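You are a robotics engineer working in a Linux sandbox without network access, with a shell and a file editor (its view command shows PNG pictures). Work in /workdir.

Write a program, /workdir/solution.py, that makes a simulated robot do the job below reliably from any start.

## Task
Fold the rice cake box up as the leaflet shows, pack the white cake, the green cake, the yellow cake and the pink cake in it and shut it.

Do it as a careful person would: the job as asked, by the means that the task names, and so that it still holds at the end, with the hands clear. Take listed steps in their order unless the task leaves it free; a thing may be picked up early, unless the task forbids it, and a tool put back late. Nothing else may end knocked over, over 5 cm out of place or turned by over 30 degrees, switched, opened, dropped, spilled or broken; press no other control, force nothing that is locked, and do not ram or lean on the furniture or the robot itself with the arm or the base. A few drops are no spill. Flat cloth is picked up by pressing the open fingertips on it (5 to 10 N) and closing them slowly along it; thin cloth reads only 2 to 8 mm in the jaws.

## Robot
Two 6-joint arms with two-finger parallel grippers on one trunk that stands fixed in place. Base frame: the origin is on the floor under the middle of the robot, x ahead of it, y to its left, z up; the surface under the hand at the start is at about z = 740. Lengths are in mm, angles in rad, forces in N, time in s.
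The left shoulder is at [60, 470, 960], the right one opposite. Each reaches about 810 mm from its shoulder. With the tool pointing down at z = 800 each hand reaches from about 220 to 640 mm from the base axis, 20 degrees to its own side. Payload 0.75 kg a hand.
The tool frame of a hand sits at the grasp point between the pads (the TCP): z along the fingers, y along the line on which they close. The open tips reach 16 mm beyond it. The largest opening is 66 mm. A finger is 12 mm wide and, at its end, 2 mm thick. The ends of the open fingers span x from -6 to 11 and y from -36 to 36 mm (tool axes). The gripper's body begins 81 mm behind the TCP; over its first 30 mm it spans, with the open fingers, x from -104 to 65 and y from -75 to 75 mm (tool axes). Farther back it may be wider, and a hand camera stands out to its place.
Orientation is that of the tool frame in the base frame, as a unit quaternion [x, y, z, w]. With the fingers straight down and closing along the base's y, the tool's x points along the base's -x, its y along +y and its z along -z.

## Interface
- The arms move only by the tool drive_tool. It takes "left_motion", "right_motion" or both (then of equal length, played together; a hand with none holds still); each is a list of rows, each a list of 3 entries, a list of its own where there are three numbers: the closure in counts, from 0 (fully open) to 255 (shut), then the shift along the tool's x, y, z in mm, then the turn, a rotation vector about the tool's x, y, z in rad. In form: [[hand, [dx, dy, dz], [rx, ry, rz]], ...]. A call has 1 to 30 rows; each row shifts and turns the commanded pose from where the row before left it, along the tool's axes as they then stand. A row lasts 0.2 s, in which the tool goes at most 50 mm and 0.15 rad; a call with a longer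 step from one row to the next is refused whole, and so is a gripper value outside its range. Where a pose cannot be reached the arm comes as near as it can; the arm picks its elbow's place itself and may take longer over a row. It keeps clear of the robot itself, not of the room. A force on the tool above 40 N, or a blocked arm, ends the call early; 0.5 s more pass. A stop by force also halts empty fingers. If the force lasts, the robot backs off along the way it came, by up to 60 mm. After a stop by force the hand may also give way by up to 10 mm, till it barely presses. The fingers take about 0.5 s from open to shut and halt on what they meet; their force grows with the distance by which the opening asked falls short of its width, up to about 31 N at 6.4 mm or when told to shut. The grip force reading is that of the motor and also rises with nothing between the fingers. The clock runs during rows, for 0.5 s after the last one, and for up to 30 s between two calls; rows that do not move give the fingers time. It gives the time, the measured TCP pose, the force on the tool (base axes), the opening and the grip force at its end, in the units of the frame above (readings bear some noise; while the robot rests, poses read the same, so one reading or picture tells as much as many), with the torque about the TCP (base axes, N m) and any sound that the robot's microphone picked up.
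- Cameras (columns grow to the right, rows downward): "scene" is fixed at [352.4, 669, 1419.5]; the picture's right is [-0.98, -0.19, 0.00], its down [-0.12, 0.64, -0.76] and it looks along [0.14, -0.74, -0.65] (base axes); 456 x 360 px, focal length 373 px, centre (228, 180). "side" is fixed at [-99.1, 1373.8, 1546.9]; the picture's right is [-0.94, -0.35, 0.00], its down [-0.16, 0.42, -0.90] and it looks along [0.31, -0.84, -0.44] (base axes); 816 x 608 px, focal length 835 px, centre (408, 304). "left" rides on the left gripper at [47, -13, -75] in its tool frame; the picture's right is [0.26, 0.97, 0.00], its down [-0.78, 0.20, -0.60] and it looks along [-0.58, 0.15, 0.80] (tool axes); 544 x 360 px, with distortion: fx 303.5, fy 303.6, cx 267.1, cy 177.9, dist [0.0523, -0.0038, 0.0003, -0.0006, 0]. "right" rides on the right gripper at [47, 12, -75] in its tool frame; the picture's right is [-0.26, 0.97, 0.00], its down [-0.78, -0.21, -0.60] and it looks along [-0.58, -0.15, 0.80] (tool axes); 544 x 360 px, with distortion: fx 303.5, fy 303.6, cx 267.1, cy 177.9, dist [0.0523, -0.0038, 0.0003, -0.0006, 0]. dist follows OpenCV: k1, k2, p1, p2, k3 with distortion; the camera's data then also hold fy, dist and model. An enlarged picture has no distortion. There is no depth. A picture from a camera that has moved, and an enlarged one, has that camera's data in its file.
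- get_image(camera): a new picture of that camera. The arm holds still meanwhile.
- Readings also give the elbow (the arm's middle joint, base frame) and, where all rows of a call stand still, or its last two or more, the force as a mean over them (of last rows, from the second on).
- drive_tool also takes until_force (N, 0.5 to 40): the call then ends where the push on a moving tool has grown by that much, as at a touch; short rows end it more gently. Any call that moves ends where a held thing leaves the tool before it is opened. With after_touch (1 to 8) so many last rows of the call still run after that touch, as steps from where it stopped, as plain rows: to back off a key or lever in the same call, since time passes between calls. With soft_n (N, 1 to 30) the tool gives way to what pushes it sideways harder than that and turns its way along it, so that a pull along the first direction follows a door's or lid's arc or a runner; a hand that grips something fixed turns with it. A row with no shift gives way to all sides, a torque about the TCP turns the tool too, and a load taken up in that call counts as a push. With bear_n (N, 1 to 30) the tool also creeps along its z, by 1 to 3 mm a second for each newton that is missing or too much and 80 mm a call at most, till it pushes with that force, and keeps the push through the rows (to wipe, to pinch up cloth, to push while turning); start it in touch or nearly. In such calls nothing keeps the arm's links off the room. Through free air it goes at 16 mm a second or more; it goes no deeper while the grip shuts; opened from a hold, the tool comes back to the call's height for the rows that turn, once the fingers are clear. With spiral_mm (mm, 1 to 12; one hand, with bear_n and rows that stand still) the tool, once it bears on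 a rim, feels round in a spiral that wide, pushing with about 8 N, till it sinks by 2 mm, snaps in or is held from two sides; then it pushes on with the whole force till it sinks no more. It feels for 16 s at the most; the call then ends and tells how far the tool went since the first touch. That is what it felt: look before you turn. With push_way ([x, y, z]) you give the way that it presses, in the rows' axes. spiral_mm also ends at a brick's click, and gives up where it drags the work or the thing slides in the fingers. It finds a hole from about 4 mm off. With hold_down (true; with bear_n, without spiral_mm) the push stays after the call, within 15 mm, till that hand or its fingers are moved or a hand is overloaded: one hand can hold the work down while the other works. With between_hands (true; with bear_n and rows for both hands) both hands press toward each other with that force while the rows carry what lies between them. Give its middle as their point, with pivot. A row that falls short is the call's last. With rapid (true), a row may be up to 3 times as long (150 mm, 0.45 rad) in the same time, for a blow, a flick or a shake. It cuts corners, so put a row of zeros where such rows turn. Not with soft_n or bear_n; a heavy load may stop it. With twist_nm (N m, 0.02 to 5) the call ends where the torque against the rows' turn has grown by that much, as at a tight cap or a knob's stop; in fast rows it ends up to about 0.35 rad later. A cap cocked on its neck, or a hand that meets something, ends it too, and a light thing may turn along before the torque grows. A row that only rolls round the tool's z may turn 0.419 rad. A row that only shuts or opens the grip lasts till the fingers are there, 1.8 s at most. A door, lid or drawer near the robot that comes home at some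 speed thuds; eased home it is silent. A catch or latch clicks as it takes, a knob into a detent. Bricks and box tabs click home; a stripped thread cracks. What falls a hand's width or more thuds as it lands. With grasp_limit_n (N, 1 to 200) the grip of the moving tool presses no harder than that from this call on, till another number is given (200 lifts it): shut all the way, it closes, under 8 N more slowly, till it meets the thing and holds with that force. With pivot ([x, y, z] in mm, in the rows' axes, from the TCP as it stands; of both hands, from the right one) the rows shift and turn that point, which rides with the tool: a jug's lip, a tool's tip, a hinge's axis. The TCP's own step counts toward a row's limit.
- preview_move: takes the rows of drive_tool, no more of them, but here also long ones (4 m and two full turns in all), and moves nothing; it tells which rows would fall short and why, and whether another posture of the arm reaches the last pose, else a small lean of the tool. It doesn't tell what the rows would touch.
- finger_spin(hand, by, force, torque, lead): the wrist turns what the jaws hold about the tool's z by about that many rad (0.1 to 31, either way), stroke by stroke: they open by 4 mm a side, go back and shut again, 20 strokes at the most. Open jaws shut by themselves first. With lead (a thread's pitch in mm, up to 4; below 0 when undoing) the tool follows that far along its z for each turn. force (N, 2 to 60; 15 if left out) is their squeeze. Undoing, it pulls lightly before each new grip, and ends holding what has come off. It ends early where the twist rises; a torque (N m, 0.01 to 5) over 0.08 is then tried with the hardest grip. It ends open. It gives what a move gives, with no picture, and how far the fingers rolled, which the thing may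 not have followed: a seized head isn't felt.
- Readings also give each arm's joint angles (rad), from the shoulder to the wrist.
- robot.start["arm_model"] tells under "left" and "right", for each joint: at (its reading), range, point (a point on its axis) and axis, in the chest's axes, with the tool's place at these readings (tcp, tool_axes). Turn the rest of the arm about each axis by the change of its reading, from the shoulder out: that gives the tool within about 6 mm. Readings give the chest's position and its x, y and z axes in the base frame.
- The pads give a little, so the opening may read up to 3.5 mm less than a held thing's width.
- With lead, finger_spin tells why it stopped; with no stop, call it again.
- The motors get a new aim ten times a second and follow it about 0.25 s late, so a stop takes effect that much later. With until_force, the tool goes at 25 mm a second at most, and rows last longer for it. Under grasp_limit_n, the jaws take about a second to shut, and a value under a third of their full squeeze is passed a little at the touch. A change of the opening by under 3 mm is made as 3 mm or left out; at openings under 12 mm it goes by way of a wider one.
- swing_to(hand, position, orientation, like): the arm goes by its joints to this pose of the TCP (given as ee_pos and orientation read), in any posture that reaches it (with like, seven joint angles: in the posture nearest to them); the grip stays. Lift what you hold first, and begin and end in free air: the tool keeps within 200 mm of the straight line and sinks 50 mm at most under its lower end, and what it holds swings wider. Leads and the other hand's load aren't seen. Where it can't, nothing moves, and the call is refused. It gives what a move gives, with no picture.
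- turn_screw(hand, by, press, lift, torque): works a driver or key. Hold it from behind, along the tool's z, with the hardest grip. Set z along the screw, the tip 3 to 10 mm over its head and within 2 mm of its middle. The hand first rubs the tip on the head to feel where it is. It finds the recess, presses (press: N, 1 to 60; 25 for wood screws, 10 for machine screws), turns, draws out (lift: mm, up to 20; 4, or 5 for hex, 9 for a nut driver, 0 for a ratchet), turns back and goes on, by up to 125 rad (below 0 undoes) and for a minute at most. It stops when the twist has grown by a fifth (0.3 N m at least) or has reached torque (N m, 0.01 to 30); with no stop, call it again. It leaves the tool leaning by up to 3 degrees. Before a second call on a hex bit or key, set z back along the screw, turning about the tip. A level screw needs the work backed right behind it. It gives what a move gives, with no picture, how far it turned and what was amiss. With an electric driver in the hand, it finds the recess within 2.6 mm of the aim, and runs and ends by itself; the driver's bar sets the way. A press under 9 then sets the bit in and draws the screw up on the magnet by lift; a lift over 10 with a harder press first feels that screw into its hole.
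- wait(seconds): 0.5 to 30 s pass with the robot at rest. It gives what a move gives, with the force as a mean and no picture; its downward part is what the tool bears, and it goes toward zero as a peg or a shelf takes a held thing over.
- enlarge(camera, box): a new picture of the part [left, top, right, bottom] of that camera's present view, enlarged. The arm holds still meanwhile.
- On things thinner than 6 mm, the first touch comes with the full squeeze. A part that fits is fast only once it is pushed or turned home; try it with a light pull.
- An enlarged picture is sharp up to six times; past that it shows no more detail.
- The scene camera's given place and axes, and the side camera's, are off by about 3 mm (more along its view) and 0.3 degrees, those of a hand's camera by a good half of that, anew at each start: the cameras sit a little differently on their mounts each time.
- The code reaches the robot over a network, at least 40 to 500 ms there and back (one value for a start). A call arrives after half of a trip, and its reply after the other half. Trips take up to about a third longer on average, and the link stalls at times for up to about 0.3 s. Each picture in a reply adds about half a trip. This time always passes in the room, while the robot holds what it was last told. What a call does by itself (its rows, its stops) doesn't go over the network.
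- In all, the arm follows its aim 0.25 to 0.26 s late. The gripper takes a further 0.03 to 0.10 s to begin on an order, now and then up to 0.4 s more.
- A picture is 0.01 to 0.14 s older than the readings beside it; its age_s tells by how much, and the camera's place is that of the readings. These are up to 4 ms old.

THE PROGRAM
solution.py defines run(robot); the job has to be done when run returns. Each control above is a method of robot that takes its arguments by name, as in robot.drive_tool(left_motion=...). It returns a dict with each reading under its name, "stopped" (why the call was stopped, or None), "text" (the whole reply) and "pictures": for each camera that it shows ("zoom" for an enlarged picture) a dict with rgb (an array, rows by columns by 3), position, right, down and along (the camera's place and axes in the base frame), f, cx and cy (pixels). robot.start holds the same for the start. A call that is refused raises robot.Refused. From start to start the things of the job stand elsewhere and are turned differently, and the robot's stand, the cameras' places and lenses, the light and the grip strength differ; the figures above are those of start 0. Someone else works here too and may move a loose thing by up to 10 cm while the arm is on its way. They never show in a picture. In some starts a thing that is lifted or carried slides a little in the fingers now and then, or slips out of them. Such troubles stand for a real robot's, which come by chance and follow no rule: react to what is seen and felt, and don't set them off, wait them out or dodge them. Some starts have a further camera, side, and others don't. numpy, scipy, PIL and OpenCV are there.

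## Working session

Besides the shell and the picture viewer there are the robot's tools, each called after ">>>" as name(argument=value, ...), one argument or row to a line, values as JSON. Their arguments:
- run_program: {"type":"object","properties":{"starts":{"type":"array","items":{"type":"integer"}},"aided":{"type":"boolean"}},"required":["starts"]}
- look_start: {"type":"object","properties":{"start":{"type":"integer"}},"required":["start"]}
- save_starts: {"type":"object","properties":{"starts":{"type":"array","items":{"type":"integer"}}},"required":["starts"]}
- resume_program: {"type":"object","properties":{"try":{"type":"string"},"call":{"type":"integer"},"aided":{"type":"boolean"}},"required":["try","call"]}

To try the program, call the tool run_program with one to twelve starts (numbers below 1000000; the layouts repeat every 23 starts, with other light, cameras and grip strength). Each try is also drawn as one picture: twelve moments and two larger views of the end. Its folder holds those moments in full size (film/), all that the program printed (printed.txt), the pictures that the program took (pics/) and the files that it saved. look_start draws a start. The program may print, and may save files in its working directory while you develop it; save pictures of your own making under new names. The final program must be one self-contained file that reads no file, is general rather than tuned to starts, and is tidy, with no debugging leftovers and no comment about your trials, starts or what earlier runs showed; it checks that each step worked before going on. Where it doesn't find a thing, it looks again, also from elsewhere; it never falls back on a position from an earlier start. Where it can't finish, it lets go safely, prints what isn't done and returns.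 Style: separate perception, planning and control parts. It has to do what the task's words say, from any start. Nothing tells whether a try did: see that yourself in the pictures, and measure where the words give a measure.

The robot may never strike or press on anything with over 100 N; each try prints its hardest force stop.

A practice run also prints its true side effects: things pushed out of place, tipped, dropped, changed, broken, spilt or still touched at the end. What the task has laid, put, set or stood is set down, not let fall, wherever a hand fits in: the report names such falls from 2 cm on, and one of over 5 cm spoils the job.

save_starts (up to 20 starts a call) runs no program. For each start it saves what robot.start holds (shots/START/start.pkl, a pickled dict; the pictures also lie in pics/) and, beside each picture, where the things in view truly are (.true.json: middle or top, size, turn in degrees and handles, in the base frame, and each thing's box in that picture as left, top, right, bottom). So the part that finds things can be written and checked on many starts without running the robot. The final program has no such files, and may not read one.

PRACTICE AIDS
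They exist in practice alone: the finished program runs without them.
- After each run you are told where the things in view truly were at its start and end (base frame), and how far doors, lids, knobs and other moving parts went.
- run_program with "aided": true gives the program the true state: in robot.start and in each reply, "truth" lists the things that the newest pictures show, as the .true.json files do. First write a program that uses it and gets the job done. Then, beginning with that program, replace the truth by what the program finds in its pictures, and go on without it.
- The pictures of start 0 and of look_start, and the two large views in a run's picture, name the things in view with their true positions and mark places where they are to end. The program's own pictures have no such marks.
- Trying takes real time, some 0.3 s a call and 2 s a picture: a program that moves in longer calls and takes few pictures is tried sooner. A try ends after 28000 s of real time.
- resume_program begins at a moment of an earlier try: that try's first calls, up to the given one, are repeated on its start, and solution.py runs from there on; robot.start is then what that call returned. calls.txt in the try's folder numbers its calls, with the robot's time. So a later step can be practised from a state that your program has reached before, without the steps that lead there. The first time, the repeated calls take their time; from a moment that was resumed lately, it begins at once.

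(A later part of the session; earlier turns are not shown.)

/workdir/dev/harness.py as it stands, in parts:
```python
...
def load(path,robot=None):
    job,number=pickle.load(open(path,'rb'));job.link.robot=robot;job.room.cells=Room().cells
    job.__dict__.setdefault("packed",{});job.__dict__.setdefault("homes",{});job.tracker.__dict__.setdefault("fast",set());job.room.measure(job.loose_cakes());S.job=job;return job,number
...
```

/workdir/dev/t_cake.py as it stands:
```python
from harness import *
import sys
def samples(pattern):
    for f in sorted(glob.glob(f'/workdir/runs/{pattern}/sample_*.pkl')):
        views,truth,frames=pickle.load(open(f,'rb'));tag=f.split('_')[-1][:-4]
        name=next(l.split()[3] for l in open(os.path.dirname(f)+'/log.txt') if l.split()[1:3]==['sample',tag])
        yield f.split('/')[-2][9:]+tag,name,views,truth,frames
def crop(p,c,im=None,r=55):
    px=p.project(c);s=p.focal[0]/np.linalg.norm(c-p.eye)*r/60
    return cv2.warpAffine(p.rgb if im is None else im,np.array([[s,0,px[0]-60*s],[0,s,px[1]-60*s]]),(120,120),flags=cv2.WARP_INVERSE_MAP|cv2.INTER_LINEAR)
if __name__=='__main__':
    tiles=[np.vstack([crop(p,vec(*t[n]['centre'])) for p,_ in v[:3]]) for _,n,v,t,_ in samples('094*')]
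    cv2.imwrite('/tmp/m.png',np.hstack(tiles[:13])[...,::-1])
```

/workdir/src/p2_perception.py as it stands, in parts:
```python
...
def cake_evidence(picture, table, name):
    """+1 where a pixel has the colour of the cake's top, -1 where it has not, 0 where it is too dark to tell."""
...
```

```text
truly, at the end (base frame, mm): rice cake box middle [376.0, 85.0, 745.0], turned -18.0 degrees; white cake middle [339.0, -174.0, 767.0], turned -14.0 degrees; rice cake box inside top [377.0, 87.0, 747.0], turned -18.0 degrees; green cake middle [433.0, -194.0, 767.0], turned -6.0 degrees; yellow cake middle [359.0, -80.0, 767.0], turned -18.0 degrees; pink cake middle [452.0, -100.0, 767.0], turned -10.0 degrees; rice cake box left lid wing middle [362.0, 307.0, 775.0], turned to 91.0 degrees (shut 90.0, open 0.0); rice cake box lid flap middle [464.0, 357.0, 789.0], turned to 67.3 degrees (shut 90.0, open 0.0); rice cake box inner wall middle [340.0, -27.0, 791.0], turned to 56.5 degrees (shut 90.0, open 0.0); cake board middle [396.0, -138.0, 746.0], turned -12.0 degrees; rice cake box wall top middle [337.0, -38.0, 768.0], turned to 47.8 degrees (shut 90.0, open 0.0); rice cake box lid middle [440.0, 282.0, 756.0], turned to 8.0 degrees (shut 90.0, open 0.0); rice cake box left back ear middle [343.0, 185.0, 769.0], turned to 80.3 degrees (shut 90.0, open 0.0); rice cake box right front ear middle [410.0, -20.0, 777.0], turned to 62.3 degrees (shut 90.0, open 0.0); rice cake box front wall middle [344.0, -14.0, 757.0], turned to 15.8 degrees (shut 90.0, open 0.0); rice cake box left front ear middle [294.0, 27.0, 777.0], turned to 82.3 degrees (shut 90.0, open 0.0)
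truly, parts that move: rice cake box right back ear turns from 90 (shut) to 0 (open) degrees: 0 at the start, -27.8 to 162.4 on the way, 90.4 at the end; rice cake box right side turns from 90 (shut) to 0 (open) degrees: 0 at the start, 0 to 148 on the way, 81.3 at the end; rice cake box back wall turns from 90 (shut) to 0 (open) degrees: -0 at the start, -6 to 23 on the way, 4.8 at the end; rice cake box right lid wing turns from 90 (shut) to 0 (open) degrees: 0 at the start, -0.6 to 170.4 on the way, 95.5 at the end; rice cake box lid turns from 90 (shut) to 0 (open) degrees: 0 at the start, -0.6 to 9.3 on the way, 8 at the end; rice cake box right front ear turns from 90 (shut) to 0 (open) degrees: -0 at the start, -27.2 to 151.8 on the way, 62.3 at the end; rice cake box left back ear turns from 90 (shut) to 0 (open) degrees: 0 at the start, -37.9 to 159.2 on the way, 80.3 at the end; rice cake box front wall turns from 90 (shut) to 0 (open) degrees: -0 at the start, -0.2 to 90.6 on the way, 15.8 at the end
GIVEN UP at 17 the box does not stay in its place

start 133: the program ran to its end; ended at 1710 s after 968 calls; force stops 3, the hardest at 40 N; side effects: none; picture: runs/096_start133/film.png
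truly, at the start (base frame, mm): rice cake box middle [308.0, 280.0, 741.0], turned -104.0 degrees; white cake middle [313.0, -112.0, 767.0], turned -12.0 degrees; rice cake box inside top [310.0, 280.0, 743.0], turned -104.0 degrees; green cake middle [408.0, -129.0, 767.0], turned -4.0 degrees; yellow cake middle [329.0, -18.0, 767.0], turned -16.0 degrees; pink cake middle [424.0, -34.0, 767.0], turned -8.0 degrees; cake board middle [369.0, -73.0, 746.0], turned -10.0 degrees; rice cake box back wall middle [411.0, 254.0, 741.0], turned to -0.0 degrees (shut 90.0, open 0.0); rice cake box right back ear middle [384.0, 147.0, 741.0], turned to 0.0 degrees (shut 90.0, open 0.0); rice cake box left side middle [335.0, 388.0, 741.0], turned to 0.0 degrees (shut 90.0, open 0.0); rice cake box left back ear middle [438.0, 362.0, 741.0], turned to 0.0 degrees (shut 90.0, open 0.0); rice cake box right side middle [281.0, 172.0, 741.0], turned to 0.0 degrees (shut 90.0, open 0.0); rice cake box right lid wing middle [488.0, 131.0, 741.0], turned to 0.0 degrees (shut 90.0, open 0.0); rice cake box front wall middle [205.0, 306.0, 741.0], turned to -0.0 degrees (shut 90.0, open 0.0); rice cake box lid middle [509.0, 230.0, 741.0], turned to 0.0 degrees (shut 90.0, open 0.0); rice cake box wall top middle [178.0, 313.0, 741.0], turned to -0.0 degrees (shut 90.0, open 0.0)
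truly, at the end (base frame, mm): rice cake box middle [328.0, 220.0, 741.0], turned -13.0 degrees; white cake middle [354.0, 85.0, 765.0], turned -22.0 degrees; rice cake box inside top [328.0, 221.0, 743.0], turned -13.0 degrees; green cake middle [408.0, -129.0, 767.0], turned -4.0 degrees; yellow cake middle [329.0, -18.0, 767.0], turned -16.0 degrees; pink cake middle [424.0, -34.0, 767.0], turned -8.0 degrees; rice cake box left lid wing middle [291.0, 416.0, 824.0], turned to 93.3 degrees (shut 90.0, open 0.0); rice cake box lid flap middle [385.0, 465.0, 864.0], turned to 70.3 degrees (shut 90.0, open 0.0); rice cake box lid middle [371.0, 404.0, 806.0], turned to -0.8 degrees (shut 90.0, open 0.0); rice cake box right lid wing middle [449.0, 379.0, 824.0], turned to 91.0 degrees (shut 90.0, open 0.0); rice cake box left back ear middle [289.0, 310.0, 766.0], turned to 88.7 degrees (shut 90.0, open 0.0); rice cake box back wall middle [351.0, 320.0, 754.0], turned to 31.2 degrees (shut 90.0, open 0.0); cake board middle [369.0, -73.0, 746.0], turned -10.0 degrees; rice cake box right back ear middle [404.0, 283.0, 767.0], turned to 89.6 degrees (shut 90.0, open 0.0); rice cake box left side middle [244.0, 239.0, 766.0], turned to 90.4 degrees (shut 90.0, open 0.0); rice cake box wall top middle [310.0, 143.0, 791.0], turned to 78.2 degrees (shut 90.0, open 0.0)
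truly, parts that move: rice cake box back wall turns from 90 (shut) to 0 (open) degrees: -0 at the start, -12.1 to 90.7 on the way, 31.2 at the end; rice cake box right back ear turns from 90 (shut) to 0 (open) degrees: 0 at the start, -16 to 162.8 on the way, 89.6 at the end; rice cake box left side turns from 90 (shut) to 0 (open) degrees: 0 at the start, 0 to 147.2 on the way, 90.4 at the end; rice cake box left back ear turns from 90 (shut) to 0 (open) degrees: 0 at the start, -25.8 to 161.5 on the way, 88.7 at the end; rice cake box right side turns from 90 (shut) to 0 (open) degrees: 0 at the start, 0 to 141.1 on the way, 88.8 at the end; rice cake box right lid wing turns from 90 (shut) to 0 (open) degrees: 0 at the start, -0.1 to 170.2 on the way, 91 at the end; rice cake box front wall turns from 90 (shut) to 0 (open) degrees: -0 at the start, -0 to 90.5 on the way, 89.6 at the end; rice cake box lid turns from 90 (shut) to 0 (open) degrees: 0 at the start, -2 to 1.5 on the way, -0.8 at the end
GIVEN UP at 18 the white cake cannot be found

start 134: the program ran to its end; ended at 3283 s after 1630 calls; force stops 3, the hardest at 40 N; side effects: cake mugwort was dropped, not set down; green cake was let fall 5 cm into its place; yellow cake was let fall 3 cm into its place; picture: runs/096_start134/film.png
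truly, at the start (base frame, mm): rice cake box middle [331.0, 168.0, 741.0], turned -86.0 degrees; white cake middle [373.0, -108.0, 767.0], turned -105.0 degrees; rice cake box inside top [333.0, 168.0, 743.0], turned -86.0 degrees; green cake middle [350.0, -201.0, 767.0], turned -98.0 degrees; yellow cake middle [466.0, -131.0, 767.0], turned -109.0 degrees; pink cake middle [443.0, -224.0, 767.0], turned -102.0 degrees; cake board middle [408.0, -166.0, 746.0], turned -104.0 degrees; rice cake box right front ear middle [232.0, 49.0, 741.0], turned to -0.0 degrees (shut 90.0, open 0.0); rice cake box right side middle [340.0, 57.0, 741.0], turned to 0.0 degrees (shut 90.0, open 0.0); rice cake box front wall middle [225.0, 160.0, 741.0], turned to -0.0 degrees (shut 90.0, open 0.0); rice cake box wall top middle [197.0, 158.0, 741.0], turned to -0.0 degrees (shut 90.0, open 0.0); rice cake box inner wall middle [170.0, 156.0, 741.0], turned to 0.0 degrees (shut 90.0, open 0.0); rice cake box right back ear middle [445.0, 66.0, 741.0], turned to 0.0 degrees (shut 90.0, open 0.0); rice cake box back wall middle [437.0, 176.0, 741.0], turned to -0.0 degrees (shut 90.0, open 0.0); rice cake box left front ear middle [216.0, 271.0, 741.0], turned to -0.0 degrees (shut 90.0, open 0.0); rice cake box left side middle [323.0, 279.0, 741.0], turned to 0.0 degrees (shut 90.0, open 0.0)
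truly, at the end (base frame, mm): rice cake box middle [330.0, 70.0, 741.0], turned -32.0 degrees; white cake middle [311.0, 113.0, 758.0], turned 155.0 degrees; rice cake box inside top [331.0, 71.0, 743.0], turned -32.0 degrees; green cake middle [326.0, 18.0, 758.0], turned -32.0 degrees; yellow cake middle [268.0, 53.0, 767.0], turned -122.0 degrees; pink cake middle [383.0, 99.0, 758.0], turned 148.0 degrees; rice cake box left lid wing middle [310.0, 191.0, 857.0], turned to 91.0 degrees (shut 90.0, open 0.0); rice cake box lid flap middle [377.0, 144.0, 935.0], turned to 74.5 degrees (shut 90.0, open 0.0); rice cake box lid middle [389.0, 164.0, 854.0], turned to 45.1 degrees (shut 90.0, open 0.0); cake board middle [408.0, -170.0, 746.0], turned -103.0 degrees; rice cake box wall top middle [289.0, 3.0, 791.0], turned to 89.0 degrees (shut 90.0, open 0.0); rice cake box left back ear middle [322.0, 168.0, 766.0], turned to 88.9 degrees (shut 90.0, open 0.0); rice cake box front wall middle [287.0, 0.0, 766.0], turned to 89.4 degrees (shut 90.0, open 0.0); rice cake box inner wall middle [291.0, 7.0, 766.0], turned to 90.2 degrees (shut 90.0, open 0.0); rice cake box right lid wing middle [448.0, 105.0, 857.0], turned to 90.3 degrees (shut 90.0, open 0.0); rice cake box back wall middle [382.0, 153.0, 760.0], turned to 47.7 degrees (shut 90.0, open 0.0)
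truly, parts that move: rice cake box right front ear turns from 90 (shut) to 0 (open) degrees: -0 at the start, -22.9 to 152 on the way, 89.6 at the end; rice cake box right side turns from 90 (shut) to 0 (open) degrees: 0 at the start, 0 to 146.7 on the way, 89.1 at the end; rice cake box front wall turns from 90 (shut) to 0 (open) degrees: -0 at the start, -0.2 to 90.5 on the way, 89.4 at the end; rice cake box wall top turns from 90 (shut) to 0 (open) degrees: -0 at the start, -0 to 97 on the way, 89 at the end; rice cake box inner wall turns from 90 (shut) to 0 (open) degrees: 0 at the start, -0.1 to 108.6 on the way, 90.2 at the end; rice cake box right back ear turns from 90 (shut) to 0 (open) degrees: 0 at the start, -24.3 to 163.6 on the way, 88.6 at the end; rice cake box back wall turns from 90 (shut) to 0 (open) degrees: -0 at the start, -7.2 to 90.5 on the way, 47.7 at the end; rice cake box left front ear turns from 90 (shut) to 0 (open) degrees: -0 at the start, -26.3 to 152.3 on the way, 89.6 at the end
GIVEN UP at 22 the lid does not stay shut

start 135: the program ran to its end; ended at 2025 s after 1120 calls; force stops 1, the hardest at 40 N; side effects: yellow cake was let fall 4 cm into its place; picture: runs/096_start135/film.png
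truly, at the start (base frame, mm): rice cake box middle [322.0, 167.0, 741.0], turned -63.0 degrees; white cake middle [462.0, -53.0, 767.0], turned -133.0 degrees; rice cake box inside top [324.0, 167.0, 743.0], turned -63.0 degrees; green cake middle [399.0, -126.0, 767.0], turned -125.0 degrees; yellow cake middle [534.0, -116.0, 767.0], turned -137.0 degrees; pink cake middle [471.0, -189.0, 767.0], turned -129.0 degrees; rice cake box right side middle [372.0, 67.0, 741.0], turned to 0.0 degrees (shut 90.0, open 0.0); rice cake box front wall middle [227.0, 119.0, 741.0], turned to -0.0 degrees (shut 90.0, open 0.0); rice cake box back wall middle [417.0, 214.0, 741.0], turned to -0.0 degrees (shut 90.0, open 0.0); rice cake box wall top middle [202.0, 106.0, 741.0], turned to -0.0 degrees (shut 90.0, open 0.0); rice cake box left side middle [273.0, 266.0, 741.0], turned to 0.0 degrees (shut 90.0, open 0.0); rice cake box right front ear middle [276.0, 19.0, 741.0], turned to -0.0 degrees (shut 90.0, open 0.0); rice cake box right back ear middle [467.0, 115.0, 741.0], turned to 0.0 degrees (shut 90.0, open 0.0); rice cake box inner wall middle [178.0, 94.0, 741.0], turned to -0.0 degrees (shut 90.0, open 0.0); rice cake box left front ear middle [177.0, 218.0, 741.0], turned to -0.0 degrees (shut 90.0, open 0.0); rice cake box left back ear middle [367.0, 313.0, 741.0], turned to 0.0 degrees (shut 90.0, open 0.0)
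truly, at the end (base frame, mm): rice cake box middle [341.0, 112.0, 741.0], turned -34.0 degrees; white cake middle [333.0, 160.0, 758.0], turned -123.0 degrees; green cake middle [296.0, 108.0, 758.0], turned -123.0 degrees; yellow cake middle [398.0, 103.0, 767.0], turned -125.0 degrees; pink cake middle [350.0, 58.0, 758.0], turned -124.0 degrees; rice cake box left back ear middle [336.0, 210.0, 766.0], turned to 89.4 degrees (shut 90.0, open 0.0); rice cake box left lid wing middle [275.0, 160.0, 778.0], turned to 89.9 degrees (shut 90.0, open 0.0); rice cake box back wall middle [388.0, 181.0, 766.0], turned to 87.0 degrees (shut 90.0, open 0.0); rice cake box left side middle [269.0, 161.0, 766.0], turned to 89.0 degrees (shut 90.0, open 0.0); rice cake box lid middle [346.0, 118.0, 797.0], turned to 88.2 degrees (shut 90.0, open 0.0); cake board middle [467.0, -121.0, 746.0], turned -131.0 degrees; rice cake box wall top middle [297.0, 47.0, 791.0], turned to 80.4 degrees (shut 90.0, open 0.0); rice cake box lid flap middle [302.0, 54.0, 783.0], turned to 90.2 degrees (shut 90.0, open 0.0); rice cake box front wall middle [296.0, 44.0, 766.0], turned to 89.5 degrees (shut 90.0, open 0.0); rice cake box inner wall middle [300.0, 50.0, 767.0], turned to 98.7 degrees (shut 90.0, open 0.0); rice cake box right back ear middle [435.0, 144.0, 766.0], turned to 89.4 degrees (shut 90.0, open 0.0)
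truly, parts that move: rice cake box right side turns from 90 (shut) to 0 (open) degrees: 0 at the start, 0 to 145.7 on the way, 89 at the end; rice cake box front wall turns from 90 (shut) to 0 (open) degrees: -0 at the start, -0.2 to 90.5 on the way, 89.5 at the end; rice cake box back wall turns from 90 (shut) to 0 (open) degrees: -0 at the start, -7.4 to 90.5 on the way, 87 at the end; rice cake box wall top turns from 90 (shut) to 0 (open) degrees: -0 at the start, -0 to 97.2 on the way, 80.4 at the end; rice cake box left side turns from 90 (shut) to 0 (open) degrees: 0 at the start, -0.2 to 146.8 on the way, 89 at the end; rice cake box right front ear turns from 90 (shut) to 0 (open) degrees: -0 at the start, -20.7 to 148.1 on the way, 89.6 at the end; rice cake box right back ear turns from 90 (shut) to 0 (open) degrees: 0 at the start, -21.8 to 162 on the way, 89.4 at the end; rice cake box inner wall turns from 90 (shut) to 0 (open) degrees: -0 at the start, -0.1 to 105.7 on the way, 98.7 at the end
END

start 136: the program ran to its end; ended at 2675 s after 1156 calls; force stops 0; side effects: cake plain was dropped, not set down; white cake was let fall 5 cm into its place; green cake was let fall 4 cm into its place; picture: runs/096_start136/film.png
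truly, at the start (base frame, mm): rice cake box middle [287.0, 130.0, 741.0], turned -65.0 degrees; white cake middle [387.0, -227.0, 767.0], turned 32.0 degrees; rice cake box inside top [288.0, 131.0, 743.0], turned -65.0 degrees; green cake middle [466.0, -174.0, 767.0], turned 40.0 degrees; yellow cake middle [333.0, -148.0, 767.0], turned 28.0 degrees; pink cake middle [413.0, -94.0, 767.0], turned 36.0 degrees; rice cake box back wall middle [383.0, 176.0, 741.0], turned to -0.0 degrees (shut 90.0, open 0.0); cake board middle [400.0, -161.0, 746.0], turned 34.0 degrees; rice cake box right side middle [334.0, 30.0, 741.0], turned to 0.0 degrees (shut 90.0, open 0.0); rice cake box right back ear middle [429.0, 75.0, 741.0], turned to 0.0 degrees (shut 90.0, open 0.0); rice cake box left side middle [239.0, 231.0, 741.0], turned to 0.0 degrees (shut 90.0, open 0.0); rice cake box left back ear middle [335.0, 276.0, 741.0], turned to 0.0 degrees (shut 90.0, open 0.0); rice cake box front wall middle [190.0, 85.0, 741.0], turned to -0.0 degrees (shut 90.0, open 0.0); rice cake box lid middle [474.0, 219.0, 741.0], turned to 0.0 degrees (shut 90.0, open 0.0); rice cake box right front ear middle [237.0, -16.0, 741.0], turned to -0.0 degrees (shut 90.0, open 0.0); rice cake box wall top middle [165.0, 73.0, 741.0], turned to -0.0 degrees (shut 90.0, open 0.0)
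truly, at the end (base frame, mm): rice cake box middle [327.0, 103.0, 741.0], turned -15.0 degrees; white cake middle [315.0, 96.0, 758.0], turned 159.0 degrees; green cake middle [351.0, 61.0, 768.0], turned 73.0 degrees; yellow cake middle [305.0, 154.0, 758.0], turned -15.0 degrees; pink cake middle [373.0, 137.0, 758.0], turned -105.0 degrees; cake board middle [400.0, -161.0, 746.0], turned 34.0 degrees; rice cake box left back ear middle [289.0, 194.0, 766.0], turned to 89.4 degrees (shut 90.0, open 0.0); rice cake box back wall middle [348.0, 183.0, 766.0], turned to 87.2 degrees (shut 90.0, open 0.0); rice cake box wall top middle [306.0, 27.0, 791.0], turned to 81.1 degrees (shut 90.0, open 0.0); rice cake box lid flap middle [309.0, 36.0, 779.0], turned to 89.3 degrees (shut 90.0, open 0.0); rice cake box front wall middle [306.0, 24.0, 766.0], turned to 89.5 degrees (shut 90.0, open 0.0); rice cake box lid middle [328.0, 110.0, 795.0], turned to 89.6 degrees (shut 90.0, open 0.0); rice cake box right back ear middle [404.0, 164.0, 766.0], turned to 89.4 degrees (shut 90.0, open 0.0); rice cake box inner wall middle [307.0, 31.0, 767.0], turned to 98.0 degrees (shut 90.0, open 0.0); rice cake box left lid wing middle [249.0, 127.0, 776.0], turned to 91.8 degrees (shut 90.0, open 0.0); rice cake box left side middle [243.0, 126.0, 766.0], turned to 89.3 degrees (shut 90.0, open 0.0)
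truly, parts that move: rice cake box back wall turns from 90 (shut) to 0 (open) degrees: -0 at the start, -10 to 90.6 on the way, 87.2 at the end; rice cake box right side turns from 90 (shut) to 0 (open) degrees: 0 at the start, 0 to 147.7 on the way, 89 at the end; rice cake box right back ear turns from 90 (shut) to 0 (open) degrees: 0 at the start, -27.8 to 160.9 on the way, 89.4 at the end; rice cake box left side turns from 90 (shut) to 0 (open) degrees: 0 at the start, -0.3 to 145.6 on the way, 89.3 at the end; rice cake box left back ear turns from 90 (shut) to 0 (open) degrees: 0 at the start, -26.7 to 158.2 on the way, 89.4 at the end; rice cake box front wall turns from 90 (shut) to 0 (open) degrees: -0 at the start, -0.2 to 90.5 on the way, 89.5 at the end; rice cake box lid turns from 90 (shut) to 0 (open) degrees: 0 at the start, -1.7 to 90.6 on the way, 89.6 at the end; rice cake box right front ear turns from 90 (shut) to 0 (open) degrees: -0 at the start, -26.3 to 150.6 on the way, 89.8 at the end
END
```

```bash
cd /workdir/runs; awk '/===== 11/,/===== 14/' 096_start132/log.txt | cut -c1-190 | head -70; awk '/===== 17/,0' 096_start132/log.txt | cut -c1-150 | head -12
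```

```text
423 ===== 11 raising the front wall t=798 cpu=60
423 route [302 319 13.9] -> [400 221 19.9] 8 1s
423 reach Slide m=22 l+1+1
426 look lr 322/381 [302 319 13.8] err[3.0 0.0 -0.0] sL=87(86)
429 gripped l A/B [5.2 86 26.8] [5.2 88 26.8] gap 1.8 F [3.0 -2.3 3.3] q [13, 7, 146, 6, 28, 24] 33.3
435 look lr 324/340 [402 227 19.8] err[3.0 0.0 -0.0]
435 reach FrontCurl m=16 l+1+1 r+1+1
438 look lr 324/344 [402 227 19.7] err[3.0 0.0 -0.0]
441 gripped l A/B [3.1 84 26.3] [3.1 86 26.2] gap 1.8 F [-0.3 -1.1 3.5] q [26, 21, 120, 2, 39, 46] 33.0
446 look rSC 311/391 [407 226 20.0] err[3.0 -1.0 -0.0] tilt1
460 look lrSCSI 699/876,603/884,558/960 [404 227 20.9] err[4.0 -1.0 -0.0] F=47(48) T=46(46) sL=91(89) feR=79(84)
460 ===== 12 locking the inner wall t=877 cpu=65
460 route [404 227 20.9] -> [390 143 26.9] 7 1s
460 reach Slide m=22 l+1+1
463 look lr 282/304 [403 227 20.7] err[3.0 -1.0 -0.0] feR=80(84)
466 gripped l A/B [5.2 86 26.1] [5.2 88 26.1] gap 1.8 F [2.2 -1.4 4.0] q [26, 21, 120, 1, 40, 48] 32.9
472 look lr 282/301 [392 141 25.9] err[3.0 -1.0 -0.0] feR=80(84)
472 reach FrontTuck m=21 l+1+1 r+1+1
476 look lr 328/372 [392 141 25.9] err[3.0 -1.0 -0.0] feR=80(84)
479 gripped l A/B [5.1 88 24.8] [5.1 90 24.8] gap 1.8 F [1.3 0.4 1.4] q [39, 26, 112, 0, 44, 67] 33.2
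484 look rSC 281/362 [395 138 26.2] err[4.0 -2.0 0.0] tilt1 I=2(2)
488 STOP stopped in row 5 (right hand): the held thing left the tool; the commanded pose is now the measured one [[0.0, 0.0, -1.0], [-1.0, -1.0, 2.0]]
492   >> heard: click, click
503 look lrSCSI 600/772 [398 139 26.8] err[5.0 -2.0 -0.0] F=89(90) T=80(80) I=99(100) feL=89(90) feR=90(90)
503 ===== 13 lifting the lid off the table t=958 cpu=69
503 route [398 139 26.8] -> [342 125 63] 7 1s
503 reach Slide m=22 l-1+1
508 look lr 257/304 [396 141 26.6] err[3.0 -0.0 -0.0]
511 gripped l A/B [-72 11.3 27.0] [-81 11.3 26.8] gap 8.5 F [0.5 -1.9 8.2] q [54, 33, 98, -1, 50, -6] 33.0
517 look lr 170/258 [348 124 63] err[5.0 -1.0 0.0]
517 reach TipBack m=22 l-1+1
520 look lr 170/246 [348 124 63] err[5.0 -1.0 0.0]
523 gripped l A/B [-71 10.7 26.8] [-80 10.7 26.8] gap 8.5 F [2.7 5.2 3.0] q [59, 38, 88, 0, 56, 34] 32.9
532 look lrSCSI 586/823,588/823,588/823 [346 121 63] err[4.0 -1.0 0.0] T=80(73) B=5(5) L=7(7) beL=82(81)
532 reach EarRoll m=22 l-1+1
535 look lr 215/302 [346 120 63] err[4.0 -2.0 0.0] T=80(73) I=99(106)
538 gripped l A/B [84 43 31] [83 43 31] gap 1.8 F [0.4 0.5 4.6] q [42, 25, 113, -1, 44, 25] 33.1
544 look lr 112/338,192/331,114/338,236/329,222/330,237/330 [313 115 45] err[4.0 -1.0 -1.0] T=80(73) I=99(106) beL=77(74)
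544 route [313 115 45] -> [397 227 69] 9 1s
544 reach Slide m=17 l+1+1
548 look lr 186/268 [312 115 45] err[3.0 -1.0 -1.0] T=80(73) I=99(106)
551 gripped l A/B [-74 12.1 26.8] [-83 12.2 26.7] gap 8.3 F [1.7 4.5 3.6] q [65, 34, 96, -1, 52, -156] 33.4
557 look lr 204/260 [399 224 70] err[3.0 -0.0 0.0] T=80(74) I=99(105)
557 reach EarRoll m=22 l-1+1
561 look lr 216/274 [399 223 70] err[3.0 -1.0 0.0] T=80(74) I=99(105)
564 gripped l A/B [81 -41 29.9] [79 -41 29.9] gap 1.8 F [-0.7 -0.6 1.9] q [24, 34, 96, 0, 53, 6] 33.3
570 look lr 227/272,206/273,223/274,228/272,206/273,226/274 [407 207 78] err[3.0 -1.0 -1.0] T=80(74) I=99(105) beR=83(84)
570 reach TipBack m=22 l-1+1
573 look lr 226/272 [407 207 78] err[3.0 -1.0 -1.0] T=80(74) I=99(105)
576 gripped l A/B [-72 9.2 26.2] [-80 9.2 26.1] gap 8.3 F [-2.0 -1.2 5.8] q [46, 37, 91, 0, 54, 37] 33.1
585 look lrSCSI 514/875,516/875,515/878 [409 204 79] err[4.0 0.0 1.0] feL=90(86)
585 ===== 14 raising the left wing t=1119 cpu=80
838 ===== 17 creasing the back wall t=1581 cpu=127
838 reach TipBack m=22 l-1+1
841 LOST lr 90/228 [398 100 80] err[8.0 -1.0 2.0] F=89(15) T=80(44) I=99(52) sL=90(78) feL=90(82) beL=83(78) sR=89(80) feR=89(62)
843 LOST lrSCSI 360/804 [394 100 80] err[4.0 -1.0 2.0] F=89(15) T=80(44) I=99(52) sL=90(78) feL=90(82) beL=83(78) sR=89(80) feR=89(62)
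846 look lr 274/507 [398 102 79] err[8.0 1.0 1.0] T=80(44) I=99(52) feL=90(82) beL=81(78) wL=87(91)
846 NOT AS PLANNED
846 reach TipBack m=22 l-1+1
849 LOST lr 94/241 [398 102 79] err[8.0 1.0 1.0] F=89(15) T=80(44) I=99(52) sL=90(78) feL=90(82) beL=81(78) sR=89(80) feR=89(62)
851 look lrSCSI 382/812 [393 101 78] err[3.0 -0.0 0.0] F=89(15) T=80(44) I=99(52) sL=90(78) feL=90(82) beL=81(78) sR=89(80) feR=89(62)
854 gripped l A/B [-78 10.6 26.7] [-78 10.6 26.7] gap 0.0 F [-2.6 -1.8 0.4] q [55, 49, 65, 0, 67, 46] 25.6
863 look lrSCSI 106/902,462/894,94/810 [393 101 78] err[3.0 0.0 0.0] T=80(43) I=99(52) feL=90(82) beL=82(78)
863 reach EarRoll m=22 l-1+1
```

```bash
cd /workdir/runs; awk '/===== 14/,/===== 17/' 096_start132/log.txt | grep -vE "^[0-9]+ (seated|gripped)" | cut -c1-150 | sed -E 's/ err\[[^]]*\]//' | grep -nE "=====|STOP|LOST|F=|heard|reach Slide|route|fold|pry" | cut -d: -f2- | head -40; for d in 093* 096* 089*; do grep -H -oE "T=[0-9]+\((6|7[0-5])[0-9]?\)" $d/log.txt | tail -1; done | tr '\n' ' '
```

```text
585 ===== 14 raising the left wing t=1119 cpu=80
585 route [409 204 79] -> [437 246 61] 4 1s
585 reach Slide m=22 l-1+1
588 look lr 124/252 [409 205 79] F=89(52) T=80(54) I=99(63) feL=90(86) feR=90(85)
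597 LOST lr 50/243 [437 247 61] tilt8 F=89(14) T=80(42) I=99(55) feL=90(83) feR=90(79)
599 LOST lrSCSI 138/756 [477 295 69] tilt8 F=89(14) T=80(42) I=99(55) feL=90(83) feR=90(79)
603 LOST lr 172/406,170/406 [437 247 61] F=89(14) I=99(55) feL=90(83)
605 look lrSCSI 588/934 [461 285 62] F=89(14) I=99(55) feL=90(83)
622 fold 90 -3:53/8/22 6:52/5/20 15:51/6/24 24:49/5/24 33:46/4/22 38:45/5/20 38:45/4/22 38:44/5/20
639 fold 159 0:55/4/17 9=46/3/26 18=36/0/25 27=25/0/21 36=16/0/25 38=8/23/21
643 route [463 281 60] -> [421 99 84] 14 1s
643 reach Slide m=22 l-1+1
646 look lr 136/268 [463 281 60] F=89(15) T=80(44) I=99(55) feL=90(83) feR=90(79) beR=80(84)
655 LOST lr 80/228,76/228 [422 99 84] F=89(13) T=80(43) I=99(51) feL=90(83) feR=90(78) beR=80(84)
657 look lrSCSI 426/790 [417 124 79] F=89(13) T=80(43) I=99(51) feL=90(83) beL=81(78) wL=77 feR=90(78) beR=80(84)
669 fold 170 0:48/3/12 9=41/4/22 18:34/7/17 26=23/0/29 26=13/0/22
673 ===== 15 raising the right wing t=1293 cpu=94
673 route [414 123 78] -> [344 235 48] 9 1s
673 reach Slide m=22 l-1+1
676 look lr 116/252 [416 120 79] F=89(14) T=80(44) I=99(52) feL=90(82) feR=90(78) beR=79(84)
685 LOST lr 32/308,36/307 [348 233 48] F=89(14) T=80(44) I=99(52) sL=90(78) feL=90(82) feR=90(78) beR=79(84)
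687 look lrSCSI 560/925 [367 153 56] F=89(14) T=80(44) I=99(52) sL=90(78) feL=90(82) feR=90(78) beR=80(84)
687 route [367 153 56] -> [412 91 85] 13 3s
687 reach Slide m=22 l-1+1
690 look lr 152/286 [367 151 56] F=89(14) T=80(44) I=99(52) sL=90(78) feL=90(82) feR=89(78) beR=80(84)
699 LOST lr 40/222 [412 89 85] F=89(13) T=80(43) I=99(51) sL=90(78) feL=90(82) sR=89(84) feR=89(67) beR=80(84)
701 look lrSCSI 385/790 [388 117 79] F=89(13) T=80(43) I=99(51) B=4 sL=90(78) feL=90(82) beL=81(78) sR=89(84) feR=89(67) beR=81(84)
718 fold 92 -3:55/8/25 6:54/13/19 15:52/7/15 24:50/5/16 33:46/5/20 38:44/5/19 38:43/4/17 38:43/4/18
722 route [389 115 79] -> [417 87 85] 3 1s
722 reach Slide m=21 l-1+1
725 LOST lr 116/266 [389 115 79] F=89(14) T=80(44) I=99(52) sL=90(78) feL=90(82) sR=89(84) feR=89(67)
727 look lrSCSI 408/816 [387 117 79] F=89(14) T=80(44) I=99(52) sL=90(78) feL=90(82) beL=82(78) sR=89(84) feR=89(67)
736 LOST lr 38/222 [417 83 85] F=89(13) T=80(43) I=99(51) sL=90(78) feL=90(82) beL=82(78) sR=89(84) feR=89(63)
738 look lrSCSI 373/789 [398 111 79] F=89(13) T=80(43) I=99(51) sL=90(78) feL=90(82) beL=82(78) sR=89(84) feR=89(63)
751 fold 160 0:58/4/28 9:50/5/18 18=40/0/13 27=32/0/15 36=21/0/21 38=11/1/18
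755 route [397 114 78] -> [425 86 84] 3 1s
755 reach Slide m=22 l-1+1
758 look lr 111/240 [397 115 78] F=89(14) T=80(44) I=99(52) sL=90(78) feL=90(82) beL=81(78) sR=89(84) feR=89(63)
767 LOST lr 36/226 [427 87 85] F=89(13) T=80(43) I=99(51) sL=90(78) feL=90(82) beL=81(78) sR=89(80) feR=89(62)
769 look lrSCSI 376/779 [395 109 79] F=89(13) T=80(43) I=99(51) sL=90(78) feL=90(82) beL=82(78) sR=89(80) feR=89(62)
096_start132/log.txt:T=80(74) 089_start100/log.txt:T=80(74) 089_start95/log.txt:T=81(75) 089_start99/log.txt:T=80(75) 
```

```bash
cd /workdir/runs; awk '/===== 7 /,/===== 11/' 096_start132/log.txt | cut -c1-140 | sed -E 's/ err\[[^]]*\]//' | grep -E "=====|STOP|be[LR]=|gripped" | cut -c1-120| tail -22; python3 - <<'E'
import glob,re
rows=[]
for f in sorted(glob.glob('/workdir/runs/0[89][0-9]_start*/log.txt')):
    t=open(f).read()
    if '===== 13' not in t or '===== 14' not in t or '===== 9 ' not in t or f.split('/')[-2]<'085': continue
    pre,seg=t.split('===== 13')[0],t.split('===== 13')[1].split('===== 14')[0]
    g=lambda k:(re.findall(k+r'=(-?\d+)(?:\((-?\d+)\))?',pre) or [('?','')])[-1]
    n=len(re.findall(r'reach TipBack',seg));r=seg.count('reach EarRoll')
    rows.append((f.split('/')[-2],g('beL'),g('beR'),n,r))
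print(len(rows));print([x for x in rows if x[4]]);print(sorted(min(int(x[1][1] or x[1][0]),int(x[2][1] or x[2][0])) for x in rows))
E
```

```text
280 gripped l A/B [-123 100 29.3] [-123 98 29.4] gap 1.8 F [1.4 -1.2 2.2] q [34, 6, 146, 3, 28, -149] 33.0
294 gripped l A/B [-100 50 31] [-99 49 31] gap 1.8 F [1.6 -2.3 3.8] q [35, 14, 131, 1, 35, -41] 33.0
300 ===== 8 folding in the right front ear t=570 cpu=38
306 gripped l A/B [4.7 88 25.6] [4.7 90 25.6] gap 1.8 F [0.4 0.6 5.1] q [14, 15, 132, 2, 33, 65] 33.3
318 gripped l A/B [-123 -97 26.7] [-123 -95 26.8] gap 1.8 F [0.5 -4.4 2.7] q [43, 36, 91, 0, 58, 99] 32.8
324 ===== 9 folding in the left back ear t=610 cpu=42
330 gripped l A/B [4.2 88 27.2] [4.2 90 27.1] gap 1.8 F [2.0 -1.4 4.7] q [10, 19, 125, 4, 36, 42] 32.8
342 gripped l A/B [120 97 28.8] [120 96 28.9] gap 1.8 F [1.1 -0.5 2.2] q [0, 26, 111, 5, 43, 50] 32.8
348 look lr 345/370,323/366,325/382,345/370,323/366,325/382 [405 313 29.7] beL=81(82)
354 gripped l A/B [86 43 32] [85 42 32] gap 1.8 F [3.8 -2.2 4.4] q [10, 27, 108, 3, 45, -41] 33.3
360 look lr 344/369,319/365,344/370,340/369,319/365,344/370 [394 319 23.9] beL=85(86)
366 gripped l A/B [83 43 31] [81 43 31] gap 1.8 F [2.1 -0.8 3.1] q [10, 26, 109, 3, 45, -51] 33.1
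372 look lr 350/409,334/410,350/410,349/409,332/410,349/410 [358 335 4.4] beL=74(72)
379 gripped l A/B [90 46 30] [89 45 30] gap 1.8 F [-0.8 1.6 1.4] q [11, 26, 110, 3, 45, 123] 32.9
385 ===== 10 folding in the right back ear t=720 cpu=52
393 gripped l A/B [121 -92 28.0] [121 -90 28.1] gap 1.8 F [1.1 -0.5 1.3] q [32, 34, 96, -5, 54, -159] 32.7
399 look lr 284/347,270/352,272/354,279/348,270/352,272/354 [316 344 1.8] beR=80(79)
405 gripped l A/B [86 -43 32] [85 -43 32] gap 1.8 F [0.0 1.3 0.6] q [27, 25, 111, -4, 47, -65] 32.7
411 look lr 279/331,262/328,278/332,280/330,262/328,278/330 [305 328 10.6] beL=77(76) beR=84(84)
417 gripped l A/B [85 -42 32] [84 -41 32] gap 1.8 F [-0.1 1.1 1.4] q [28, 24, 113, -3, 47, -53] 33.3
423 look lr 278/338,257/332,278/338,278/338,257/332,278/338 [302 319 13.9] beR=90(90)
423 ===== 11 raising the front wall t=798 cpu=60
45
[('096_start132', ('77', '76'), ('90', '90'), 2, 2)]
[76, 81, 81, 83, 84, 84, 84, 85, 85, 85, 86, 86, 86, 86, 86, 86, 86, 86, 86, 86, 86, 86, 87, 87, 87, 87, 87, 87, 87, 87, 87, 87, 88, 88, 88, 88, 88, 88, 88, 88, 88, 88, 88, 88, 89]
```

```bash
cd /workdir; sed -n '/^class EarRoll/,/^def front_edge/p;/^class TipBack/,/^class Slide/p' src/p3_planning.py; cd runs/096_start132; python3 -c "
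import cv2,glob,numpy as np
fs=[glob.glob(p)[0] for p in ('v0519_left*','v0532_side*','v0535_right*','v0544_right*')if glob.glob(p)] ;print(fs, sorted(glob.glob('v05[1-4]*')))
"
```

```text
class EarRoll(Way):
    """The hand pinches an ear from above and rolls it round its crease."""

    FOLD = 164.0

    @classmethod
    def ways(cls, name, angles):
        return [cls(hand, name, angles) for hand in HANDS]

    def __init__(self, hand, name, angles):
        ear, side = PANELS[name], 1 if name.startswith("left") else -1
        wall = panel_frames(np.eye(4), angles)[NAMES.index(ear.parent)]
        self.hinge = apply(wall, ear.pivot + side * 116.5 * V)
        self.up, self.out, self.inward = side * wall[:3, 1], np.sign(ear.pivot[0]) * wall[:3, 0], wall[:3, 2]
        self.angle = angles[name]
        self.keys = {hand: [self.aim(self.angle, 36.0, 48)] + [self.aim(a) for a in np.linspace(self.angle, self.FOLD, 5)]}

    def aim(self, angle, gap=0.0, height=0.0):
        along, across = (cosd(a) * self.out + sind(a) * self.inward for a in (angle, angle + 90))
        return Aim(self.hinge + 45 * along + height * self.up, axes(-self.up, across), gap)

    def rolling(self, angle):
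        """Once it is over the base, the ear is pressed down, so that the box does not turn with it."""
        return self.aim(angle)._replace(load=pressing(np.interp(angle, (95, 125), (0, 5))))


def front_edge(angles, tilt=0.0):
class TipBack(Way):
    """A hand takes the front wall and tips the empty box onto its back, which creases the back wall."""

    WALL = CREASES["front"]

    @classmethod
    def ways(cls, angles):
        return [cls(hand) for hand in HANDS]

    def __init__(self, hand):
        self.way_in = self.WALL.way_in(90)
        self.keys = {hand: self.way_in + [self.aim(angle) for angle in (25, 50, 75, 97)]}

    def aim(self, angle, press=0.0):
        tipped = about(turn(V, max(angle - 92, 0)), vec(130.7, 0, 0)) @ about(turn(V, min(angle, 92)), vec(81.5, 0, 1.5))
        return carried(self.WALL.pinch(90, 26, 0.0), tipped)._replace(load=pressing(press))


class Slide(Way):
['v0519_left.jpg', 'v0532_side.jpg', 'v0535_right.jpg', 'v0544_right.jpg'] ['v0516_left.jpg', 'v0517_right.jpg', 'v0519_left.jpg', 'v0520_right.jpg', 'v0529_left.jpg', 'v0530_right.jpg', 'v0531_scene.jpg', 'v0532_side.jpg', 'v0534_left.jpg', 'v0535_right.jpg', 'v0543_left.jpg', 'v0544_right.jpg', 'v0547_left.jpg', 'v0548_right.jpg']
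```

```bash
cd /workdir/runs; for s in 127 128 129 130 131 133 134 135 136; do echo "== $s"; awk '/===== 18/,/===== 22/' 096_start$s/log.txt | grep -E "DROP|EXAM|RIGHT|STOP|TROUBLE|LOST" | sed -E 's/^[0-9]+ //; s/\.0//g; s/the commanded.*//; s/stopped in row [0-9]+ //; s/ [0-9.]+s$//; s/EXAM //; s/RIGHT right/R/; s/(DROP [a-z]+ [0-9]+).*/\n\1/; s/ near.*//; s/^[a-z]+ [0-9]+ -?[0-9]+ //; s/ err \[[^]]*\]//' | cut -c1-64 | uniq | tr '\n' ';' | sed 's/;;DROP/\nDROP/g' | cut -c1-420; echo; done
```

```text
== 127
;DROP white 12;f2 s0.46 tilt123 t0 ;R take p48 m-59 roll-3 tips-2 put p12 m14 tilt159;TROUBLE the white cake is out of reach;f11 s0.44 tilt123 t0 ;R take p48 m-80 roll-6 tips-2 put p12 m14 tilt159;TROUBLE the white cake is out of reach;

== 128
STOP (right hand): the held thing left the tool; ;f12 s0.76 flat t0 
DROP green 58;f12 s0.61 tilt91 t90 inbox;RIGHT left take p-24 m8 roll-1 tips22 put p48 m8 tilt19;f12 s0.72 tilt178 t180 ;R take p48 m16 roll-2 tips12 put p-36 m17 tilt95;f23 s0.67 tilt91 t90 ;RIGHT left take p-48 m22 roll1 tips23 put p36 m13 tilt7;f12 s0.70 flat t0 ;STOP (right hand): the held thing left the tool; ;f12 s0.98 flat t0 
DROP yellow 135;yellow none true [456, 47, 755] t0;f0 s0.88 flat t0 ;f0 s15 flat t0 
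DROP pink 126;pink none true [408, -20, 755] t0;TROUBLE the pink cake cannot be found;pink none true [408, -20, 755] t0;TROUBLE the pink cake cannot be found;

== 129
;DROP white 64;f9 s0.52 flat t0 ;f2 s0.61 flat t0 inbox
DROP green 47;f-1 s0.99 tilt179 t180 ;R take p36 m20 roll-1 tips39 put p-48 m17 tilt95;f-1 s10 tilt179 t180 ;R take p48 m8 roll-1 tips25 put p-48 m17 tilt83;f18 s0.77 tilt91 t90 ;R take p-12 m18 roll-0 tips19 put p48 m14 tilt31;f10 s0.88 flat t0 
DROP yellow 18;yellow none true [406, 48, 758] t0;f3 s0.76 flat t0 inbox;f3 s0.74 flat t0 inbox
DROP pink 20;f11 s0.59 tilt89 t90 inbox;R take p12 m-13 roll1 tips3 put p48 m17 tilt53;

== 130
;DROP white 110;white none true [360, 75, 768] t90;f13 s0.60 tilt89 t90 inbox;RIGHT left take p24 m-9 roll-0 tips3 put p-48 m11 tilt17
DROP green 143;f53 s0.99 tilt1 t0 inbox;R take p12 m22 roll1 tips19 put p12 m17 tilt1;f12 s0.87 flat t0 
DROP yellow 138;f10 s0.70 tilt89 t90 ;R take p-48 m15 roll-1 tips16 put p36 m20 tilt5;f11 s1.10 tilt178 t180 ;R take p48 m16 roll0 tips12 put p-36 m9 tilt94;f22 s0.91 tilt90 t90 ;R take p-48 m19 roll-0 tips22 put p36 m14 tilt6;f22 s0.73 tilt90 t90 ;R take p-48 m17 roll-1 tips22 put p36 m14 tilt6;f11 s12 flat t0 
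DROP pink 102;f0 s15 tilt179 t180 ;R take p-36 m10 roll-1 tips20 put p48 m17 tilt96;f23 s0.77 tilt90 t90 ;R take p48 m11 roll-1 tips23 put p-36 m14 tilt6;f12 s0.91 flat t0 ;

== 131
;DROP white 142;f21 s0.61 tilt93 t90 ;RIGHT left take p0 m7 roll-2 tips19 put p-48 m9 tilt45;f12 s0.79 flat t0 
DROP green 75;f3 s0.44 flat t0 inbox
DROP yellow 132;f21 s0.69 tilt86 t86 ;R take p-12 m1 roll0 tips15 put p-48 m11 tilt50;f12 s0.91 flat t0 
DROP pink 97;f22 s0.69 tilt90 t90 ;RIGHT left take p-48 m11 roll1 tips19 put p36 m15 tilt6;f12 s0.90 flat t0 ;

== 133
;DROP white 142;white none true [354, 85, 765] t90;TROUBLE the white cake cannot be found;white none true [354, 85, 765] t90;TROUBLE the white cake cannot be found;

== 134
;DROP white 68;white none true [308, 88, 758] t0;f3 s0.52 flat t0 inbox
DROP green 30;f3 s0.53 flat t0 inbox;f3 s0.48 flat t0 inbox;f3 s0.56 flat t0 inbox
DROP yellow 41;f11 s0.70 tilt88 t90 inbox;RIGHT left take p-36 m-11 roll1 tips-2 put p48 m11 tilt4
DROP pink 88;f51 s0.92 tilt1 t1 ;R take p12 m22 roll0 tips27 put p12 m22 tilt0;f12 s0.87 flat t0 ;STOP (right hand): the held thing left the tool; ;f12 s0.90 flat t0 ;STOP (left hand): the held thing left the tool; ;f12 s0.82 flat t0 ;

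== 135
;DROP white 131;f3 s0.57 tilt178 t180 inbox;RIGHT left take p-36 m8 roll1 tips14 put p48 m17 tilt94;f23 s0.64 tilt90 t90 ;R take p48 m7 roll-1 tips24 put p-36 m12 tilt6;f12 s0.75 flat t0 ;STOP (right hand): the held thing left the tool; ;f12 s0.90 flat t0 
DROP green 141;f7 s0.82 tilt169 t169 ;R take p-48 m17 roll8 tips16 put p24 m18 tilt101;f23 s0.80 tilt90 t90 ;R take p48 m22 roll-1 tips23 put p-36 m20 tilt6;f12 s0.87 flat t0 
DROP yellow 40;f13 s0.51 tilt88 t90 inbox;RIGHT left take p48 m3 roll1 tips18 put p-48 m-11 tilt8
DROP pink 128;f12 s0.92 flat t0 ;f3 s0.60 flat t0 inbox;

== 136
;DROP white 43;f3 s0.64 flat t0 inbox;f3 s0.67 flat t0 inbox;f3 s0.77 flat t0 inbox;f3 s0.76 flat t0 inbox;f3 s0.77 flat t0 inbox
DROP green 112;f14 s0.62 tilt90 t90 inbox;R take p-12 m-9 roll1 tips9 put p48 m10 tilt30
DROP yellow 149;f8 s0.60 tilt89 t90 ;R take p-48 m13 roll-1 tips17 put p36 m16 tilt5;f12 s0.82 flat t0 
DROP pink 113;f9 s0.90 tilt89 t90 ;RIGHT left take p-36 m11 roll0 tips29 put p48 m6 tilt5;f12 s0.76 flat t0 ;
```

```bash
cd /workdir/dev; python3 t_exam.py '096*' | cut -c1-900; awk '/DROP white/,/===== 19/' ../runs/096_start136/log.txt | grep -vE "look|reach" | cut -c1-100 | head -16;  awk '/DROP pink/,0' ../runs/096_start128/log.txt | grep -E "cake pink|EXAM" | cut -c1-100 | head -7
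```

```text
90 bad: 127:0784 white far402 n430 e440 t123/0 s0.46 inbox; 127:0806 white far441 n439 e442 t123/0 s0.44 inbox; 128:1080 pink far3 n129 e167 t146/0 s-0.49; 128:1101 pink far4 n129 e166 t147/0 s-0.49; 128:1122 pink far4 n130 e166 t145/0 s-0.48; 128:1143 pink far3 n129 e164 t145/0 s-0.49; 128:1188 pink far4 n130 e167 t147/0 s-0.49; 128:1209 pink far4 n130 e167 t145/0 s-0.48; 128:1230 pink far4 n130 e167 t144/0 s-0.49; 128:1251 pink far4 n130 e157 t146/0 s-0.50; 129:0681 white far327 n330 e369 t2/0 s0.52 inbox; 133:0828 white far16 n15 e14 t103/90 s0.38; 133:0844 white far15 n12 e18 t97/90 s0.38; 133:0860 white far24 n17 e14 t90/90 s0.39; 133:0877 white far15 n13 e14 t90/90 s0.37; 133:0915 white far16 n15 e13 t90/90 s0.38; 133:0932 white far13 n12 e18 t98/90 s0.39; 133:0948 white far24 n17 e14 t90/90 s0.39; 133:0965 white far16 n17 e14 t104/90 s0.38
present [-0.5  -0.49 -0.49 -0.49 -0.49 -0.49 -0.48 -0.48  0.37  0.38  0.38  0.38] absent [-0.04  0.23  0.34  0.44  0.46  0.52]
704 DROP white 43.4 [3.6 8.6 70]
718 cake white 4 140 none true [314.0, 126.0, 758.0] 156.0 t0
723 cake white 4 140 314 124 y63 f3 s0.95 err 0 -2 0 y-3 t0
734 EXAM white 313 126 f3 s0.64 flat err [-1.0 0.0 -0.0] t0 inbox
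734 route [319 122 78] -> [347 108 54] 5 0s
741 gripped l A/B [-74 11.3 25.8] [-82 11.3 25.6] gap 8.7 F [-0.9 0.8 4.8] q [61, 39, 85, 0, 55, 48]
749 cake white 1 40 348 113 y39 f3 s0.84 err 2 -4 -0 y-4 t0
757 cake white 4 140 345 115 y45 f3 s0.93 err -1 -2 0 y2 t0
768 EXAM white 345 117 f3 s0.67 flat err [-1.0 -0.0 -0.0] t0 inbox
768 route [350 111 55] -> [378 125 79] 5 0s
775 gripped l A/B [-72 9.4 25.2] [-80 9.4 25.0] gap 8.7 F [-0.8 -2.3 4.2] q [60, 39, 86, 0, 54, 25] 
784 cake white 1 40 374 130 y66 f3 s0.52 err -2 -0 -0 y-1 t0
793 cake white 4 140 375 128 y66 f3 s0.97 err -1 -2 0 y-1 t0
805 EXAM white 375 130 f3 s0.77 flat err [-1.0 0.0 0.0] t0 inbox
805 route [381 128 78] -> [409 128 48] 6 0s
812 gripped l A/B [-73 11.4 23.6] [-82 11.4 23.4] gap 8.7 F [-0.4 -0.5 3.2] q [55, 44, 76, 0, 59, 42
1045 cake pink 4 140 326 -371 y33 f0 s0.33 err -82 -351 0 y-17 t0
1059 EXAM pink none true [408.0, -20.0, 755.0] t0 near[326 -371 755] 
1066 cake pink 4 140 408 -23 y54 f0 s0.94 err 0 -3 0 y4 t0
1080 EXAM pink none true [408.0, -20.0, 755.0] t0 near[408 -23.5 755] 
1087 cake pink 4 200 409 -24 y54 f0 s0.94 err 1 -4 0 y4 t0
1101 EXAM pink none true [408.0, -20.0, 755.0] t0 near[409 -23.7 755] 
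1108 cake pink 4 330 408 -24 y51 f0 s0.94 err 0 -4 0 y1 t0
```

```bash
cd /workdir/dev; python3 - <<'E'
from t_cake import *
cols=[]
for s,n,usenear in (('128','1080',0),('127','0784',1),('129','0681',1),('133','0828',0)):
    views,truth,frames,name,near=pickle.load(open(f'/workdir/runs/096_start{s}/exam_{n}.pkl','rb'));c=near if usenear else vec(*truth[name]['centre'])
    row=[crop(p,c,r=90) for p,_ in views]+[np.zeros((120,120,3),'u1')]*(5-len(views))
    row+=[crop(p,c,np.dstack([(cake_evidence(p,t,name)*120+128).astype('u1')]*3),90) for p,t in views[:3]]
    cols.append(np.hstack(row));print(s,near.round(),[p.eye.round().astype(int).tolist() for p,_ in views[:3]])
cv2.imwrite('/tmp/m.png',np.vstack(cols)[...,::-1])
E
```

```text
128 [408. -23. 755.] [[146, -547, 1014], [146, -547, 1014], [146, -547, 1014]]
127 [616. -36. 755.] [[480, -17, 1038], [545, -67, 1025], [586, -109, 1030]]
129 [ 336. -306.  767.] [[216, -240, 1027], [308, -317, 1034], [341, -444, 1028]]
133 [361.  71. 755.] [[223, 66, 1039], [308, 11, 1027], [426, -51, 1035]]
```

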